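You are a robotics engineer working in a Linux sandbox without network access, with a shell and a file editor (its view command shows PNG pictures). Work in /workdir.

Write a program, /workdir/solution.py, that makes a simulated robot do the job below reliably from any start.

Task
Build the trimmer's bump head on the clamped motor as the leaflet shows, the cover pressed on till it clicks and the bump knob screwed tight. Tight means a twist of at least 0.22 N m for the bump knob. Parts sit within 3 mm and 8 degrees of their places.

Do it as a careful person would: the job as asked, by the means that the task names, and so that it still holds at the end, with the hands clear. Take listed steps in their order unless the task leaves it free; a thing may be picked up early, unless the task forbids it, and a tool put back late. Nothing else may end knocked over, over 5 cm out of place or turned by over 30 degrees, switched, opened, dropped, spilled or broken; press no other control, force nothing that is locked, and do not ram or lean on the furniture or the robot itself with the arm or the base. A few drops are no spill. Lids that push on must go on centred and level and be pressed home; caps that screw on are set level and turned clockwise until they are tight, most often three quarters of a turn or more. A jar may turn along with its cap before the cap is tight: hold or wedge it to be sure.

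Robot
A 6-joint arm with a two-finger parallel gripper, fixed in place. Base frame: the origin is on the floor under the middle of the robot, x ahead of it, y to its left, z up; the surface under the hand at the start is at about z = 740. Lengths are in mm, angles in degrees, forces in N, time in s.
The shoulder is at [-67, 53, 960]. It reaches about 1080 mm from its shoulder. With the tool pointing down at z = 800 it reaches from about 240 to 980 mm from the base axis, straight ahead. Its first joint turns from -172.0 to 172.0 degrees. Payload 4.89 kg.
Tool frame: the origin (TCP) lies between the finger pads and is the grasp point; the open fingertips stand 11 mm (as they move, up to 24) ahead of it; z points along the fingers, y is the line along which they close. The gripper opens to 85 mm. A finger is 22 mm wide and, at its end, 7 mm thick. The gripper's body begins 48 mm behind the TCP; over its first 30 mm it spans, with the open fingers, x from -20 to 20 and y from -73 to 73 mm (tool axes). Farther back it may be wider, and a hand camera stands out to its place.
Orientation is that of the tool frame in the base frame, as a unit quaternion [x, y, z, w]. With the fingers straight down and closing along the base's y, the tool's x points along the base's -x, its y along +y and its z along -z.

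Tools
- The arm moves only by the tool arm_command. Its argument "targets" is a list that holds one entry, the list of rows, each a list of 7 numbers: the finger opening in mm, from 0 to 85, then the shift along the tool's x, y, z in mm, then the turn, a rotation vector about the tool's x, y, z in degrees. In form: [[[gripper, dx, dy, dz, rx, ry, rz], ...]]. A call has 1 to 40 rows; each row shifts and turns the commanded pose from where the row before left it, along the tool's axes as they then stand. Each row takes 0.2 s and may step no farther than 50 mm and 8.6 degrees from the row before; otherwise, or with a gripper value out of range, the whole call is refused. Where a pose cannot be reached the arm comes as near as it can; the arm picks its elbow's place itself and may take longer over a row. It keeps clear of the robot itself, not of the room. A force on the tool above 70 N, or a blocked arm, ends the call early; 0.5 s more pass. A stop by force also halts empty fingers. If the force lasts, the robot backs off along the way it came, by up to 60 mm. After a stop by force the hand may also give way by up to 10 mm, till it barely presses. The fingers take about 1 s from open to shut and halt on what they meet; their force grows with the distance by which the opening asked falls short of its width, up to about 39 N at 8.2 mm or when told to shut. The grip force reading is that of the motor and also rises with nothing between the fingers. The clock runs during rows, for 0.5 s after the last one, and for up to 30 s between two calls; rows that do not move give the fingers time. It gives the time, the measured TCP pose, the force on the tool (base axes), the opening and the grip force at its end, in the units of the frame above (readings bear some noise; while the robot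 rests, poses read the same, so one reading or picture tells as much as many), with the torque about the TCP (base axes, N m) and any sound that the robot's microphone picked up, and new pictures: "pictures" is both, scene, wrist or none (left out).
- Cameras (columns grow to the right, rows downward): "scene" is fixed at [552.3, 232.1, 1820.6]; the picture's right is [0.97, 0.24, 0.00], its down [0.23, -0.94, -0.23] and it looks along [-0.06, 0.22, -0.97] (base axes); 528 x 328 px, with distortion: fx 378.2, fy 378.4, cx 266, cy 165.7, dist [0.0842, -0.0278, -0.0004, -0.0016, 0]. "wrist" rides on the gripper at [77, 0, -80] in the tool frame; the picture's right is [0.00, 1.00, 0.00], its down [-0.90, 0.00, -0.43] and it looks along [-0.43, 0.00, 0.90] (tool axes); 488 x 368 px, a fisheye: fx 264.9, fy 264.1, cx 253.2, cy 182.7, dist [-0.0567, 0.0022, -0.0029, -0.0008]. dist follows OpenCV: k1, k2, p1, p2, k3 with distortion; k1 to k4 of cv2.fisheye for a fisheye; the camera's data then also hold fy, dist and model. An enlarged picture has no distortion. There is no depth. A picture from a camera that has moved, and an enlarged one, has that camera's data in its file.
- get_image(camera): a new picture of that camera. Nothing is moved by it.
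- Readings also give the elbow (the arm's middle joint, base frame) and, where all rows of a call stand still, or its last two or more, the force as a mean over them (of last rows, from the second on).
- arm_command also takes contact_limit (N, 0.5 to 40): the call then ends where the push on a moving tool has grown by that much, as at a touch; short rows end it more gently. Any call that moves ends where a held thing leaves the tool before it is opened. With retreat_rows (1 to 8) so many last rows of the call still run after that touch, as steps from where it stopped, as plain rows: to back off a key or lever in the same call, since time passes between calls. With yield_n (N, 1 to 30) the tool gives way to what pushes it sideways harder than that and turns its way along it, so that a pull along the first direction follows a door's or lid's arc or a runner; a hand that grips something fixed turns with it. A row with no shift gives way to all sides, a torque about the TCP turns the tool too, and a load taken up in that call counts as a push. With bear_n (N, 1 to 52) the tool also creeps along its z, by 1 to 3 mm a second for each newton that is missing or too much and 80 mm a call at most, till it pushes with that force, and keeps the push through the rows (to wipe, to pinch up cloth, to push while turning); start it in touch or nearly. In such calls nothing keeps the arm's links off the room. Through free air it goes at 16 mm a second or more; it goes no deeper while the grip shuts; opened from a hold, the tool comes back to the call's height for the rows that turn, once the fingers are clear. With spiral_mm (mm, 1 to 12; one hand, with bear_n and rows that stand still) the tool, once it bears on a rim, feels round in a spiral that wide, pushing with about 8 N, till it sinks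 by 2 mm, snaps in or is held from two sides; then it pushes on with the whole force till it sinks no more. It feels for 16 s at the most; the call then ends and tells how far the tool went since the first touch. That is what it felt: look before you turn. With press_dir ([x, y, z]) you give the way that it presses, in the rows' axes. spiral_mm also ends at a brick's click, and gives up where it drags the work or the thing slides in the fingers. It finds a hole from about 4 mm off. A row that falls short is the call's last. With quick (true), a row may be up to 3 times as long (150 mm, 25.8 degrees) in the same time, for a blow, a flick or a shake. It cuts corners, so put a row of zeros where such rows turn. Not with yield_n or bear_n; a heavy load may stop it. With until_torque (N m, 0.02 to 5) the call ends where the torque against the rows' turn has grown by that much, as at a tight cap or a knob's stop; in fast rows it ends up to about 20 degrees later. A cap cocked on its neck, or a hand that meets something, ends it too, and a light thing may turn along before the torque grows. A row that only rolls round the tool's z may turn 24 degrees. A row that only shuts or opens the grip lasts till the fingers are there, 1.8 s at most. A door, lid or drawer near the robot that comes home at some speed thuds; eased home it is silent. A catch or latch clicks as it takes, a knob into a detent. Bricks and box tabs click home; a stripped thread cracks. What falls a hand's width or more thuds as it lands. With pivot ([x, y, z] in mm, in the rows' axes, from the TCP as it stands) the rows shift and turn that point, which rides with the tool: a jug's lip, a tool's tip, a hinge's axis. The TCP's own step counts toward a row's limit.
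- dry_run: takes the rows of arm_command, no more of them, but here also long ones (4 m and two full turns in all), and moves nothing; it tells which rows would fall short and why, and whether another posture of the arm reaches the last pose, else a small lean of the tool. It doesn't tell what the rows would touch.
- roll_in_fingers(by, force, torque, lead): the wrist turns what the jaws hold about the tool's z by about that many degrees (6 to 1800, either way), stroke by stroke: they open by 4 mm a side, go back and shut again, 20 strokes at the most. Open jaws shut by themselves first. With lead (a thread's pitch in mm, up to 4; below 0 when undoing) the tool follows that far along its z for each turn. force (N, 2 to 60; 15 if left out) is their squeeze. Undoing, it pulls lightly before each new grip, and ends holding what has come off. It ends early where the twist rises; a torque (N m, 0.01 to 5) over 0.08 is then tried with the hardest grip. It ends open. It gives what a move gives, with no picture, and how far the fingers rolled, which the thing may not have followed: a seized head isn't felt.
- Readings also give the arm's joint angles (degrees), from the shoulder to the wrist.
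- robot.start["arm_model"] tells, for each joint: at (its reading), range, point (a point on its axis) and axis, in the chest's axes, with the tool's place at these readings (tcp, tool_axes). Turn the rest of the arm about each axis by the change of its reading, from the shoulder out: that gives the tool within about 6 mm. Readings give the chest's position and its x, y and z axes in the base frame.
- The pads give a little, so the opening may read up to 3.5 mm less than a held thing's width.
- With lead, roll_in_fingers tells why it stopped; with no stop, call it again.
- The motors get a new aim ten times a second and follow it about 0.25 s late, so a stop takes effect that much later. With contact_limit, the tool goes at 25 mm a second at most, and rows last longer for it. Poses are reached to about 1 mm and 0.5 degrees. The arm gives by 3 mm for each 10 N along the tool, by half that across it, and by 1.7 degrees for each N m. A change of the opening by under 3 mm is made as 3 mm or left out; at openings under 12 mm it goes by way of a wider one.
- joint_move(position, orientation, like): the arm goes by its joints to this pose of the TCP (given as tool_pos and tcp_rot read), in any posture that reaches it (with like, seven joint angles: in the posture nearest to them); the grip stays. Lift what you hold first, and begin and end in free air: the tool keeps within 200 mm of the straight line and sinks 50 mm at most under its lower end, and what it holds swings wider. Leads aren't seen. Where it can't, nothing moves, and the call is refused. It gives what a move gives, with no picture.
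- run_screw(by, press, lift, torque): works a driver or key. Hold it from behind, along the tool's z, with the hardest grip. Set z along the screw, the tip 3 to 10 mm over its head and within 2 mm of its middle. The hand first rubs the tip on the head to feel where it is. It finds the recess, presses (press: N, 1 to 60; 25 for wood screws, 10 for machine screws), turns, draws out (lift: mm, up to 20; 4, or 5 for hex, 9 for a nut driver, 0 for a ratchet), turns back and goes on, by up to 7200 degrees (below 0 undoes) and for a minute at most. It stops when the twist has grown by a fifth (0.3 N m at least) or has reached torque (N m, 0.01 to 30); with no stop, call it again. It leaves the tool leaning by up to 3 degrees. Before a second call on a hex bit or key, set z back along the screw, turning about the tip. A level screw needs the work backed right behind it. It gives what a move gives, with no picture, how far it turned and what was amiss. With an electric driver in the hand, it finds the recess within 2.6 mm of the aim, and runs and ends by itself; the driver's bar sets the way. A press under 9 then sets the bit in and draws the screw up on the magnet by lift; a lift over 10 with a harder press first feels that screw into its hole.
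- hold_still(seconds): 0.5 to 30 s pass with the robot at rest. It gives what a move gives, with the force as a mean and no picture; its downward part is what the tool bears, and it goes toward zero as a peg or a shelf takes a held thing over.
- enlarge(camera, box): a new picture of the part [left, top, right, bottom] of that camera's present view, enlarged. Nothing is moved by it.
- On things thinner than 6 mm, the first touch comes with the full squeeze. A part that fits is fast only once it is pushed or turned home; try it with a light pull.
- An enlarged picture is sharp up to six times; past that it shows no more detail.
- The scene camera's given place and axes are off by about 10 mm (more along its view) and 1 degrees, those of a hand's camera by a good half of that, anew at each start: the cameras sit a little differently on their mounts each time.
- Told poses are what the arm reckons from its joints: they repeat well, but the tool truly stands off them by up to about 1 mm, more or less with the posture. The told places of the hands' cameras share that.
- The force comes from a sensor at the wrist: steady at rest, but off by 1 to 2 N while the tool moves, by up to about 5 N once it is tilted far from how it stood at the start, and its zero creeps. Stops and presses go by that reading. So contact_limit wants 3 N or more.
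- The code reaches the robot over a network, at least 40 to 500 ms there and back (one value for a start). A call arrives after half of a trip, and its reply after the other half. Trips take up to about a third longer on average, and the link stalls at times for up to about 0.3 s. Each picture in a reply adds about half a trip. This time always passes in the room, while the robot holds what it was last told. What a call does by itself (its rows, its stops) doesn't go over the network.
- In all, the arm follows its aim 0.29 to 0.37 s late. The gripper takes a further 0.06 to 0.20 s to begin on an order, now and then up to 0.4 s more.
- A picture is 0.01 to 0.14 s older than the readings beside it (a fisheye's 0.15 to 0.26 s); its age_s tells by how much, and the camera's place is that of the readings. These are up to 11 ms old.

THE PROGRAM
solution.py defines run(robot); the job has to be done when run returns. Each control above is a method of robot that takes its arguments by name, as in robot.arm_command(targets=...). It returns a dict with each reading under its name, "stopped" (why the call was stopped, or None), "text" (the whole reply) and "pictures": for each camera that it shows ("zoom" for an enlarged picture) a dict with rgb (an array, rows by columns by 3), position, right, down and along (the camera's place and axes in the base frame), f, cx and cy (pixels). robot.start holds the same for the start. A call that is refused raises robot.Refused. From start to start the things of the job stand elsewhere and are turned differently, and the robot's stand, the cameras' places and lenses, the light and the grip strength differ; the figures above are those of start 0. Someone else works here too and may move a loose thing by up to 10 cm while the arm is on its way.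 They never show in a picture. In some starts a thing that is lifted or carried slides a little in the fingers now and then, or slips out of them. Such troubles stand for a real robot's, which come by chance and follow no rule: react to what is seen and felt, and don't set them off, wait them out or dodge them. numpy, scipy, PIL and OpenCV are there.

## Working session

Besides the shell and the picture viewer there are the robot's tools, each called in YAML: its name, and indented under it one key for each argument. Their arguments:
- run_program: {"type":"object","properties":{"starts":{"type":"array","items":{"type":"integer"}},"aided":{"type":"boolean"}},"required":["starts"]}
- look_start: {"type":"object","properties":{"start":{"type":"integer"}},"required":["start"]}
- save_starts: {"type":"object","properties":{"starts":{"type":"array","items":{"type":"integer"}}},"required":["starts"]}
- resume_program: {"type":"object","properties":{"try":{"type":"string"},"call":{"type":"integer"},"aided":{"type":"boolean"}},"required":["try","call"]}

Start 0 reads:
time_s: 0.0
tool_pos: [136.2, 533.9, 1042.7]
tcp_rot: [0.0, 1.0, 0.0, 0.0]
contact_force: [0.0, 0.0, 0.0]
torque: [0.0, 0.0, 0.0]
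finger_gap: 85.3
finger_force: 0.0
joint angles: [67.5, 5.8, 0.0, 98.7, 104.5, 90.0, 67.5]
elbow: [70.0, 41.9, 1383.1]
chest position: [0.1, -0.1, 960.0]
chest axes: [[1.0, 0.0, 0.0], [0.0, 1.0, 0.0], [0.0, 0.0, 1.0]]
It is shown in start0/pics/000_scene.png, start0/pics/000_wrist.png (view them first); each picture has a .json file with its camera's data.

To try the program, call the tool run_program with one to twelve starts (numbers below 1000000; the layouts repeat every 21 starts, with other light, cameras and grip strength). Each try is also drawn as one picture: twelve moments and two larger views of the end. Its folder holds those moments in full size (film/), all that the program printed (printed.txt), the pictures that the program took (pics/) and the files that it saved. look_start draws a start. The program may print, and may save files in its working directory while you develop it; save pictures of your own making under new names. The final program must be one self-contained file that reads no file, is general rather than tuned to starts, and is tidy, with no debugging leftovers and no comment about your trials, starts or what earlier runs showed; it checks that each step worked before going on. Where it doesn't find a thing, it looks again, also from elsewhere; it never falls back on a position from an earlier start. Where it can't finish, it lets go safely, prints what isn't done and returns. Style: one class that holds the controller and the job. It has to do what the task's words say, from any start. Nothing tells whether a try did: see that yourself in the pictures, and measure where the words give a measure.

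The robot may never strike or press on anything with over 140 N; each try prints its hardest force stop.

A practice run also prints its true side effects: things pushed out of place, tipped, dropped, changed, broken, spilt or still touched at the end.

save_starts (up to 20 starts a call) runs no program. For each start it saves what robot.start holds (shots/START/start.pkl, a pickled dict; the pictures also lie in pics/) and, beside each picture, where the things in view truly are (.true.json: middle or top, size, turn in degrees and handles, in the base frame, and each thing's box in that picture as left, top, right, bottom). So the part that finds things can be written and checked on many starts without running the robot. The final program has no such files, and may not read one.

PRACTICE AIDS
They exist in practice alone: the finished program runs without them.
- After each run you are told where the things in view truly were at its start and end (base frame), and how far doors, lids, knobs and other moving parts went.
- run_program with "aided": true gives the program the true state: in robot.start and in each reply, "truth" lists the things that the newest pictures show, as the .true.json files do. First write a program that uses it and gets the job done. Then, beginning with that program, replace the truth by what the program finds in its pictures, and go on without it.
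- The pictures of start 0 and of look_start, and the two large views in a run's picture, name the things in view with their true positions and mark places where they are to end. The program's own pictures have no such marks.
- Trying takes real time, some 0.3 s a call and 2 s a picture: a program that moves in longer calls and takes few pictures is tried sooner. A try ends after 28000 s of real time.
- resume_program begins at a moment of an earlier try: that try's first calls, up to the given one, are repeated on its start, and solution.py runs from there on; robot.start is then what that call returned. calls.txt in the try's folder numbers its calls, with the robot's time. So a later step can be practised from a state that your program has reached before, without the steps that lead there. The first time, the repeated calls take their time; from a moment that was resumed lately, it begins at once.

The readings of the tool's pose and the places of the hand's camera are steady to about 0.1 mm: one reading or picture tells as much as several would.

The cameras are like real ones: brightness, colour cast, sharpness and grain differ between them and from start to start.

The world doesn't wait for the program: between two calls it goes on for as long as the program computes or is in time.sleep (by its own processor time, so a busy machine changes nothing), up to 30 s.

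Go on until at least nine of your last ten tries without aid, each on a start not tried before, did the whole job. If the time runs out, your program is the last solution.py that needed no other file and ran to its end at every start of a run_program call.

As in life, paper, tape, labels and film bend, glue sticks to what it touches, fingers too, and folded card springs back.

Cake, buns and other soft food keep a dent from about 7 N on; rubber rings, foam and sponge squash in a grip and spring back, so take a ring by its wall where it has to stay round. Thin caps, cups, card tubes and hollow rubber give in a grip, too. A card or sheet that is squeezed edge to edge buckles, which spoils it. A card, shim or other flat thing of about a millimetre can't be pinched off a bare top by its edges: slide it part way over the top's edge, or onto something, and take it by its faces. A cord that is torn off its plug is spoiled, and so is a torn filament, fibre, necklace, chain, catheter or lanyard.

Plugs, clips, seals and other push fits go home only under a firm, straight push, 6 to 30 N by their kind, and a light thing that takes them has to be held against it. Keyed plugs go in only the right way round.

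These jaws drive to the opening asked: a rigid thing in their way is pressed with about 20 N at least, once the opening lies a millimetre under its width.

```bash
cd /workdir; ls -laR . | head -50; cat start0/pics/*.json; nproc; free -g; python3 -c "import cv2, scipy, numpy; print(cv2.__version__, scipy.__version__, numpy.__version__)"
```

```text
.:
total 16
drwxr-xr-x  4 agent agent 4096 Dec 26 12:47 .
drwxr-xr-x 22 root  root  4096 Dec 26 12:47 ..
drwxr-xr-x  2 agent agent 4096 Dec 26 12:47 pics
drwxr-xr-x  3 agent agent 4096 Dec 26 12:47 start0

./pics:
total 8
drwxr-xr-x 2 agent agent 4096 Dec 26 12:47 .
drwxr-xr-x 4 agent agent 4096 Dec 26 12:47 ..

./start0:
total 12
drwxr-xr-x 3 agent agent 4096 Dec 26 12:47 .
drwxr-xr-x 4 agent agent 4096 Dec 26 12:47 ..
drwxr-xr-x 2 agent agent 4096 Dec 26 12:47 pics

./start0/pics:
total 616
drwxr-xr-x 2 agent agent   4096 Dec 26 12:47 .
drwxr-xr-x 3 agent agent   4096 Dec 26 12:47 ..
-rw-r--r-- 1 agent agent    274 Jan  1  1970 000_scene.json
-rw-r--r-- 1 agent agent 308318 Jan  1  1970 000_scene.png
-rw-r--r-- 1 agent agent    272 Jan  1  1970 000_wrist.json
-rw-r--r-- 1 agent agent 301526 Jan  1  1970 000_wrist.png
{"position": [552.3, 232.1, 1820.6], "right": [0.9707, 0.2403, 0.0], "down": [0.2338, -0.9444, -0.231], "along": [-0.0555, 0.2243, -0.9729], "f": 378.2, "cx": 266.0, "cy": 165.7, "fy": 378.4, "dist": [0.0842, -0.0278, -0.0004, -0.0016, 0], "model": "radial", "age_s": 0.086}{"position": [59.7, 534.5, 1122.1], "right": [-0.0017, 1.0, -0.0013], "down": [0.9028, 0.0021, 0.4299], "along": [0.4299, -0.0005, -0.9028], "f": 264.9, "cx": 253.2, "cy": 182.7, "fy": 264.1, "dist": [-0.0567, 0.0022, -0.0029, -0.0008], "model": "fisheye", "age_s": 0.203}2
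               total        used        free      shared  buff/cache   available
Mem:               3           0           3           0           0           3
Swap:              0           0           0
4.12.0 1.16.1 2.3.5
```

View /workdir/start0/pics/000_scene.png

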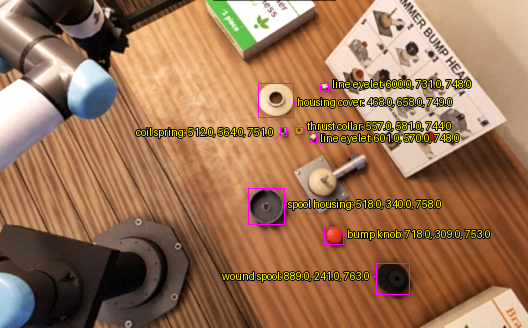

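View /workdir/start0/pics/000_wrist.png

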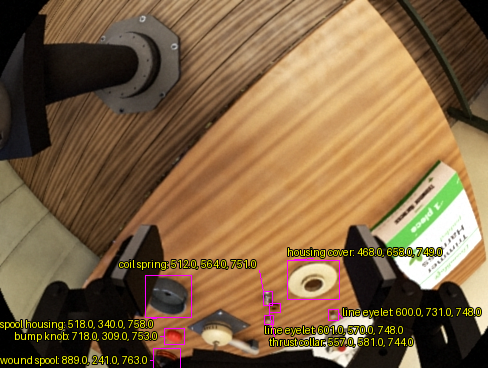

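save_starts:
  starts: [0,1,2,3,4,5,6,7,8,9,10,11,12,13,14,15,16,17,18,19]

```text
shots/0: start.pkl, pics/000_scene.true.json, pics/000_wrist.true.json
shots/1: start.pkl, pics/000_scene.true.json, pics/000_wrist.true.json
shots/2: start.pkl, pics/000_scene.true.json, pics/000_wrist.true.json
shots/3: start.pkl, pics/000_scene.true.json, pics/000_wrist.true.json
shots/4: start.pkl, pics/000_scene.true.json, pics/000_wrist.true.json
shots/5: start.pkl, pics/000_scene.true.json, pics/000_wrist.true.json
shots/6: start.pkl, pics/000_scene.true.json, pics/000_wrist.true.json
shots/7: start.pkl, pics/000_scene.true.json, pics/000_wrist.true.json
shots/8: start.pkl, pics/000_scene.true.json, pics/000_wrist.true.json
shots/9: start.pkl, pics/000_scene.true.json, pics/000_wrist.true.json
shots/10: start.pkl, pics/000_scene.true.json, pics/000_wrist.true.json
shots/11: start.pkl, pics/000_scene.true.json, pics/000_wrist.true.json
shots/12: start.pkl, pics/000_scene.true.json, pics/000_wrist.true.json
shots/13: start.pkl, pics/000_scene.true.json, pics/000_wrist.true.json
shots/14: start.pkl, pics/000_scene.true.json, pics/000_wrist.true.json
shots/15: start.pkl, pics/000_scene.true.json, pics/000_wrist.true.json
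shots/16: start.pkl, pics/000_scene.true.json, pics/000_wrist.true.json
shots/17: start.pkl, pics/000_scene.true.json, pics/000_wrist.true.json
shots/18: start.pkl, pics/000_scene.true.json, pics/000_wrist.true.json
shots/19: start.pkl, pics/000_scene.true.json, pics/000_wrist.true.json
```

```bash
cd /workdir; cat > solution.py <<'EOF'
import numpy as np, cv2
def run(robot):
    s = robot.start
    for k,v in s.items():
        if k!='pictures': print(k, v)
    print({k:(v if k!='rgb' else v.shape) for k,v in s['pictures']['scene'].items()})
    for b in ([320,0,528,190],[330,0,430,80],[400,0,500,80],[330,60,430,140],[400,60,510,140],[380,110,480,180],[290,145,378,215],[245,75,335,145],[240,180,355,255]):
        r = robot.enlarge(camera='scene', box=b)
        print(r['text'])
        print({k:(v if k!='rgb' else v.shape) for k,v in r['pictures']['zoom'].items()})
    print(r.keys())
EOF
```

```text
(no output)
```

run_program:
  starts: [0]
  aided: true

```text
start 0: the program ran to its end; ended at 4 s after 9 calls; force stops 0; side effects: none; picture: runs/002_start0/film.png
truly, at the start (base frame, mm): spool housing middle [518.0, 340.0, 758.0], turned 101.0 degrees; line eyelet middle [601.0, 570.0, 748.0], turned -22.0 degrees; line eyelet middle [600.0, 731.0, 748.0], turned -60.0 degrees; coil spring middle [512.0, 564.0, 751.0], turned -55.0 degrees; thrust collar middle [557.0, 581.0, 744.0], turned 113.0 degrees; wound spool middle [889.0, 241.0, 763.0], turned 128.0 degrees; housing cover middle [468.0, 658.0, 749.0], turned -74.0 degrees; bump knob middle [718.0, 309.0, 753.0], turned 120.0 degrees
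truly, at the end (base frame, mm): spool housing middle [518.0, 340.0, 758.0], turned 101.0 degrees; line eyelet middle [601.0, 570.0, 748.0], turned -22.0 degrees; line eyelet middle [600.0, 731.0, 748.0], turned -60.0 degrees; coil spring middle [512.0, 564.0, 751.0], turned -55.0 degrees; thrust collar middle [557.0, 581.0, 744.0], turned 113.0 degrees; wound spool middle [889.0, 241.0, 763.0], turned 128.0 degrees; housing cover middle [468.0, 658.0, 749.0], turned -74.0 degrees; bump knob middle [718.0, 309.0, 753.0], turned 120.0 degrees
times; it has an f, cx and cy of its own
{'position': array([ 552.3,  232.1, 1820.6]), 'right': array([0.9707, 0.2403, 0.    ]), 'down': array([ 0.2338, -0.9444, -0.231 ]), 'along': array([-0.0555,  0.2243, -0.9729]), 'f': 1579.5, 'cx': -204.9, 'cy': 680.0, 'age_s': 0.068, 'rgb': (328, 528, 3)}
4.17 times; it has an f, cx and cy of its own
{'position': array([ 552.3,  232.1, 1820.6]), 'right': array([0.9707, 0.2403, 0.    ]), 'down': array([ 0.2338, -0.9444, -0.231 ]), 'along': array([-0.0555,  0.2243, -0.9729]), 'f': 1577.9, 'cx': -485.1, 'cy': 675.7, 'age_s': 0.062, 'rgb': (328, 528, 3)}
4.13 times; it has an f, cx and cy of its own
{'position': array([ 552.3,  232.1, 1820.6]), 'right': array([0.9707, 0.2403, 0.    ]), 'down': array([ 0.2338, -0.9444, -0.231 ]), 'along': array([-0.0555,  0.2243, -0.9729]), 'f': 1562.0, 'cx': -201.8, 'cy': 432.8, 'age_s': 0.083, 'rgb': (328, 528, 3)}
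4.15 times; it has an f, cx and cy of its own
{'position': array([ 552.3,  232.1, 1820.6]), 'right': array([0.9707, 0.2403, 0.    ]), 'down': array([ 0.2338, -0.9444, -0.231 ]), 'along': array([-0.0555,  0.2243, -0.9729]), 'f': 1569.9, 'cx': -504.0, 'cy': 432.0, 'age_s': 0.051, 'rgb': (328, 528, 3)}
4.73 times; it has an f, cx and cy of its own
{'position': array([ 552.3,  232.1, 1820.6]), 'right': array([0.9707, 0.2403, 0.    ]), 'down': array([ 0.2338, -0.9444, -0.231 ]), 'along': array([-0.0555,  0.2243, -0.9729]), 'f': 1788.3, 'cx': -499.3, 'cy': 261.1, 'age_s': 0.055, 'rgb': (328, 528, 3)}
4.70 times; it has an f, cx and cy of its own
{'position': array([ 552.3,  232.1, 1820.6]), 'right': array([0.9707, 0.2403, 0.    ]), 'down': array([ 0.2338, -0.9444, -0.231 ]), 'along': array([-0.0555,  0.2243, -0.9729]), 'f': 1778.1, 'cx': -54.2, 'cy': 97.1, 'age_s': 0.076, 'rgb': (328, 528, 3)}
4.72 times; it has an f, cx and cy of its own
{'position': array([ 552.3,  232.1, 1820.6]), 'right': array([0.9707, 0.2403, 0.    ]), 'down': array([ 0.2338, -0.9444, -0.231 ]), 'along': array([-0.0555,  0.2243, -0.9729]), 'f': 1784.2, 'cx': 150.9, 'cy': 425.4, 'age_s': 0.051, 'rgb': (328, 528, 3)}
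4.40 times; it has an f, cx and cy of its own
{'position': array([ 552.3,  232.1, 1820.6]), 'right': array([0.9707, 0.2403, 0.    ]), 'down': array([ 0.2338, -0.9444, -0.231 ]), 'along': array([-0.0555,  0.2243, -0.9729]), 'f': 1663.9, 'cx': 125.9, 'cy': -62.6, 'age_s': 0.082, 'rgb': (328, 528, 3)}
dict_keys(['stopped', 'text', '4.40 times; it has an f, cx and cy of its own', 'truth', 'pictures'])
```

```bash
cd /workdir; ls -R runs | head -60; head -c 7000 runs/002_start0/printed.txt; cat shots/0/pics/000_scene.true.json
```

```text
runs:
002_start0

runs/002_start0:
calls.txt
film
film.png
pics
printed.txt
solution.py

runs/002_start0/film:
00_0s.png
01_0s.png
02_0s.png
03_0s.png
04_0s.png
05_0s.png
06_4s.png
07_4s.png
08_4s.png
09_4s.png
10_4s.png
11_4s.png

runs/002_start0/pics:
000_scene.json
000_scene.png
000_wrist.json
000_wrist.png
001_zoom.json
001_zoom.png
002_zoom.json
002_zoom.png
003_zoom.json
003_zoom.png
004_zoom.json
004_zoom.png
005_zoom.json
005_zoom.png
006_zoom.json
006_zoom.png
007_zoom.json
007_zoom.png
008_zoom.json
008_zoom.png
009_zoom.json
009_zoom.png
stopped None
text time_s: 0.0
tool_pos: [136.2, 533.9, 1042.7]
tcp_rot: [0.0, 1.0, 0.0, 0.0]
contact_force: [0.0, 0.0, 0.0]
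torque: [0.0, 0.0, 0.0]
finger_gap: 85.3
finger_force: 0.0
joint angles: [67.5, 5.8, 0.0, 98.7, 104.5, 90.0, 67.5]
elbow: [70.0, 41.9, 1383.1]
chest position: [0.1, -0.1, 960.0]
chest axes: [[1.0, 0.0, 0.0], [0.0, 1.0, 0.0], [0.0, 0.0, 1.0]]
time_s 0.0
tool_pos [136.2, 533.9, 1042.7]
tcp_rot [0.0, 1.0, 0.0, 0.0]
contact_force [0.0, 0.0, 0.0]
torque [0.0, 0.0, 0.0]
finger_gap 85.3
finger_force 0.0
joint angles [67.5, 5.8, 0.0, 98.7, 104.5, 90.0, 67.5]
elbow [70.0, 41.9, 1383.1]
chest position [0.1, -0.1, 960.0]
chest axes [[1.0, 0.0, 0.0], [0.0, 1.0, 0.0], [0.0, 0.0, 1.0]]
truth [{'name': 'spool housing', 'centre': [518.0, 340.0, 758.0], 'size': [94.0, 96.0, 36.0], 'yaw': 101.0, 'tilt': 0, 'foot_top_z': [740.0, 776.0]}, {'name': 'line eyelet', 'centre': [601.0, 570.0, 748.0], 'size': [12.0, 17.0, 17.0], 'yaw': -22.0, 'tilt': 0, 'foot_top_z': [740.0, 757.0]}, {'name': 'line eyelet', 'centre': [600.0, 731.0, 748.0], 'size': [12.0, 17.0, 17.0], 'yaw': -60.0, 'tilt': 0, 'foot_top_z': [740.0, 757.0]}, {'name': 'coil spring', 'centre': [512.0, 564.0, 751.0], 'size': [19.0, 20.0, 22.0], 'yaw': -55.0, 'tilt': 0, 'foot_top_z': [740.0, 762.0]}, {'name': 'thrust collar', 'centre': [557.0, 581.0, 744.0], 'size': [23.0, 23.0, 8.0], 'yaw': 113.0, 'tilt': 0, 'foot_top_z': [740.0, 748.0]}, {'name': 'wound spool', 'centre': [889.0, 241.0, 763.0], 'size': [73.0, 73.0, 46.0], 'yaw': 128.0, 'tilt': 0, 'foot_top_z': [740.0, 786.0]}, {'name': 'housing cover', 'centre': [468.0, 658.0, 749.0], 'size': [104.0, 104.0, 19.0], 'yaw': -74.0, 'tilt': 0, 'foot_top_z': [740.0, 759.0]}, {'name': 'bump knob', 'centre': [718.0, 309.0, 753.0], 'size': [45.0, 45.0, 25.0], 'yaw': 120.0, 'tilt': 0, 'foot_top_z': [740.0, 765.0]}]
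arm_model {'at': [67.5, 5.78, 0.0, 98.71, 104.5, 90.01, 67.51], 'range': [[-170.0, 170.0], [-95.0, 112.0], [0.0, 0.0], [2.0, 164.0], [-66.0, 273.0], [-170.0, 170.0], [-175.0, 175.0]], 'point': [[60.0, 0.0, 0.0], [-67.5, 52.8, 0.0], [-67.5, 52.8, 0.0], [69.9, 42.2, 422.8], [215.1, 392.9, 324.7], [97.8, 441.5, 324.7], [136.1, 533.9, 224.8]], 'axis': [[0.0, 0.0, 1.0], [-0.9239, 0.3827, 0.0], [0.0, 0.0, 0.0], [-0.9239, 0.3827, 0.0], [0.9239, -0.3827, 0.0], [-0.3827, -0.9239, -0.0001], [0.0002, 0.0001, -1.0]], 'slides': [False, False, False, False, False, False, False], 'tcp': [136.1, 533.9, 82.7], 'tool_axes': [[-1.0, 0.0001, -0.0002], [0.0001, 1.0, 0.0001], [0.0002, 0.0001, -1.0]]}
{'position': array([ 552.3,  232.1, 1820.6]), 'right': array([0.9707, 0.2403, 0.    ]), 'down': array([ 0.2338, -0.9444, -0.231 ]), 'along': array([-0.0555,  0.2243, -0.9729]), 'f': 378.2, 'cx': 266.0, 'cy': 165.7, 'fy': 378.4, 'dist': array([ 0.0842, -0.0278, -0.0004, -0.0016,  0.    ]), 'model': 'radial', 'age_s': 0.086, 'rgb': (328, 528, 3)}
1.75 times; it has an f, cx and cy of its own
{'position': array([ 552.3,  232.1, 1820.6]), 'right': array([0.9707, 0.2403, 0.    ]), 'down': array([ 0.2338, -0.9444, -0.231 ]), 'along': array([-0.0555,  0.2243, -0.9729]), 'f': 663.7, 'cx': 68.4, 'cy': 285.7, 'age_s': 0.057, 'rgb': (328, 528, 3)}
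4.18 times; it has an f, cx and cy of its own
{'position': array([ 552.3,  232.1, 1820.6]), 'right': array([0.9707, 0.2403, 0.    ]), 'down': array([ 0.2338, -0.9444, -0.231 ]), 'along': array([-0.0555,  0.2243, -0.9729]), 'f': 1579.5, 'cx': -204.9, 'cy': 680.0, 'age_s': 0.068, 'rgb': (328, 528, 3)}
4.17 times; it has an f, cx and cy of its own
{'position': array([ 552.3,  232.1, 1820.6]), 'right': array([0.9707, 0.2403, 0.    ]), 'down': array([ 0.2338, -0.9444, -0.231 ]), 'along': array([-0.0555,  0.2243, -0.9729]), 'f': 1577.9, 'cx': -485.1, 'cy': 675.7, 'age_s': 0.062, 'rgb': (328, 528, 3)}
4.13 times; it has an f, cx and cy of its own
{'position': array([ 552.3,  232.1, 1820.6]), 'right': array([0.9707, 0.2403, 0.    ]), 'down': array([ 0.2338, -0.9444, -0.231 ]), 'along': array([-0.0555,  0.2243, -0.9729]), 'f': 1562.0, 'cx': -201.8, 'cy': 432.8, 'age_s': 0.083, 'rgb': (328, 528, 3)}
4.15 times; it has an f, cx and cy of its own
{'position': array([ 552.3,  232.1, 1820.6]), 'right': array([0.9707, 0.2403, 0.    ]), 'down': array([ 0.2338, -0.9444, -0.231 ]), 'along': array([-0.0555,  0.2243, -0.9729]), 'f': 1569.9, 'cx': -504.0, 'cy': 432.0, 'age_s': 0.051, 'rgb': (328, 528, 3)}
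4.73 times; it has an f, cx and cy of its own
{'position': array([ 552.3,  232.1, 1820.6]), 'right': array([0.9707, 0.2403, 0.    ]), 'down': array([ 0.2338, -0.9444, -0.231 ]), 'along': array([-0.0555,  0.2243, -0.9729]), 'f': 1788.3, 'cx': -499.3, 'cy': 261.1, 'age_s': 0.055, 'rgb': (328, 528, 3)}
4.70 times; it has an f, cx and cy of its own
{'position': array([ 552.3,  232.1, 1820.6]), 'right': array([0.9707, 0.2403, 0.    ]), 'down': array([ 0.2338, -0.9444, -0.231 ]), 'along': array([-0.0555,  0.2243, -0.9729]), 'f': 1778.1, 'cx': -54.2, 'cy': 97.1, 'age_s': 0.076, 'rgb': (328, 528, 3)}
4.72 times; it has an f, cx and cy of its own
{'position': array([ 552.3,  232.1, 1820.6]), 'right': array([0.9707, 0.2403, 0.    ]), 'down': array([ 0.2338, -0.9444, -0.231 ]), 'along': array([-0.0555,  0.2243, -0.9729]), 'f': 1784.2, 'cx': 150.9, 'cy': 425.4, 'age_s': 0.051, 'rgb': (328, 528, 3)}
4.40 times; it has an f, cx and cy of its own
{'position': array([ 552.3,  232.1, 1820.6]), 'right': array([0.9707, 0.2403, 0.    ]), 'down': array([ 0.2338, -0.9444, -0.231 ]), 'along': array([-0.0555,  0.2243, -0.9729]), 'f': 1663.9, 'cx': 125.9, 'cy': -62.6, 'age_s': 0.082, 'rgb': (328, 528, 3)}
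dict_keys(['stopped', 'text', '4.40 times; it has an f, cx and cy of its own', 'truth', 'pictures'])
{"time_s": 0.0, "things": [{"name": "spool housing", "centre": [518.0, 340.0, 758.0], "size": [94.0, 96.0, 36.0], "yaw": 101.0, "tilt": 0, "foot_top_z": [740.0, 776.0], "box": [248, 188, 284, 224]}, {"name": "line eyelet", "centre": [601.0, 570.0, 748.0], "size": [12.0, 17.0, 17.0], "yaw": -22.0, "tilt": 0, "foot_top_z": [740.0, 757.0], "box": [309, 133, 316, 142]}, {"name": "line eyelet", "centre": [600.0, 731.0, 748.0], "size": [12.0, 17.0, 17.0], "yaw": -60.0, "tilt": 0, "foot_top_z": [740.0, 757.0], "box": [320, 83, 328, 90]}, {"name": "coil spring", "centre": [512.0, 564.0, 751.0], "size": [19.0, 20.0, 22.0], "yaw": -55.0, "tilt": 0, "foot_top_z": [740.0, 762.0], "box": [280, 127, 286, 135]}, {"name": "thrust collar", "centre": [557.0, 581.0, 744.0], "size": [23.0, 23.0, 8.0], "yaw": 113.0, "tilt": 0, "foot_top_z": [740.0, 748.0], "box": [295, 127, 303, 135]}, {"name": "wound spool", "centre": [889.0, 241.0, 763.0], "size": [73.0, 73.0, 46.0], "yaw": 128.0, "tilt": 0, "foot_top_z": [740.0, 786.0], "box": [376, 263, 409, 294]}, {"name": "housing cover", "centre": [468.0, 658.0, 749.0], "size": [104.0, 104.0, 19.0], "yaw": -74.0, "tilt": 0, "foot_top_z": [740.0, 759.0], "box": [258, 83, 293, 117]}, {"name": "bump knob", "centre": [718.0, 309.0, 753.0], "size": [45.0, 45.0, 25.0], "yaw": 120.0, "tilt": 0, "foot_top_z": [740.0, 765.0], "box": [324, 227, 343, 244]}]}
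```

```bash
cd /workdir; mkdir -p v; cat > mont.py <<'EOF'
import sys, cv2, numpy as np
def mont(files, out, cols=2, scale=1.0, label=True):
    ims=[cv2.imread(f) if isinstance(f,str) else f for f in files]
    ims=[cv2.resize(i,None,fx=scale,fy=scale,interpolation=cv2.INTER_CUBIC) for i in ims]
    h=max(i.shape[0] for i in ims); w=max(i.shape[1] for i in ims)
    rows=(len(ims)+cols-1)//cols
    M=np.zeros((rows*h,cols*w,3),np.uint8)
    for k,i in enumerate(ims):
        if label and isinstance(files[k],str):
            cv2.putText(i,files[k].replace('/pics','').replace('runs/','').replace('.png',''),(3,12),0,0.4,(0,255,255),1)
        M[(k//cols)*h:(k//cols)*h+i.shape[0],(k%cols)*w:(k%cols)*w+i.shape[1]]=i
    cv2.imwrite(out,M)
if __name__=='__main__':
    mont(sys.argv[4:],sys.argv[1],int(sys.argv[2]),float(sys.argv[3]))
EOF
python3 mont.py v/a.png 2 1.5 runs/002_start0/pics/00[1-6]_zoom.png; python3 mont.py v/b.png 2 1.5 runs/002_start0/pics/00[7-9]_zoom.png
```

```text
(no output)
```

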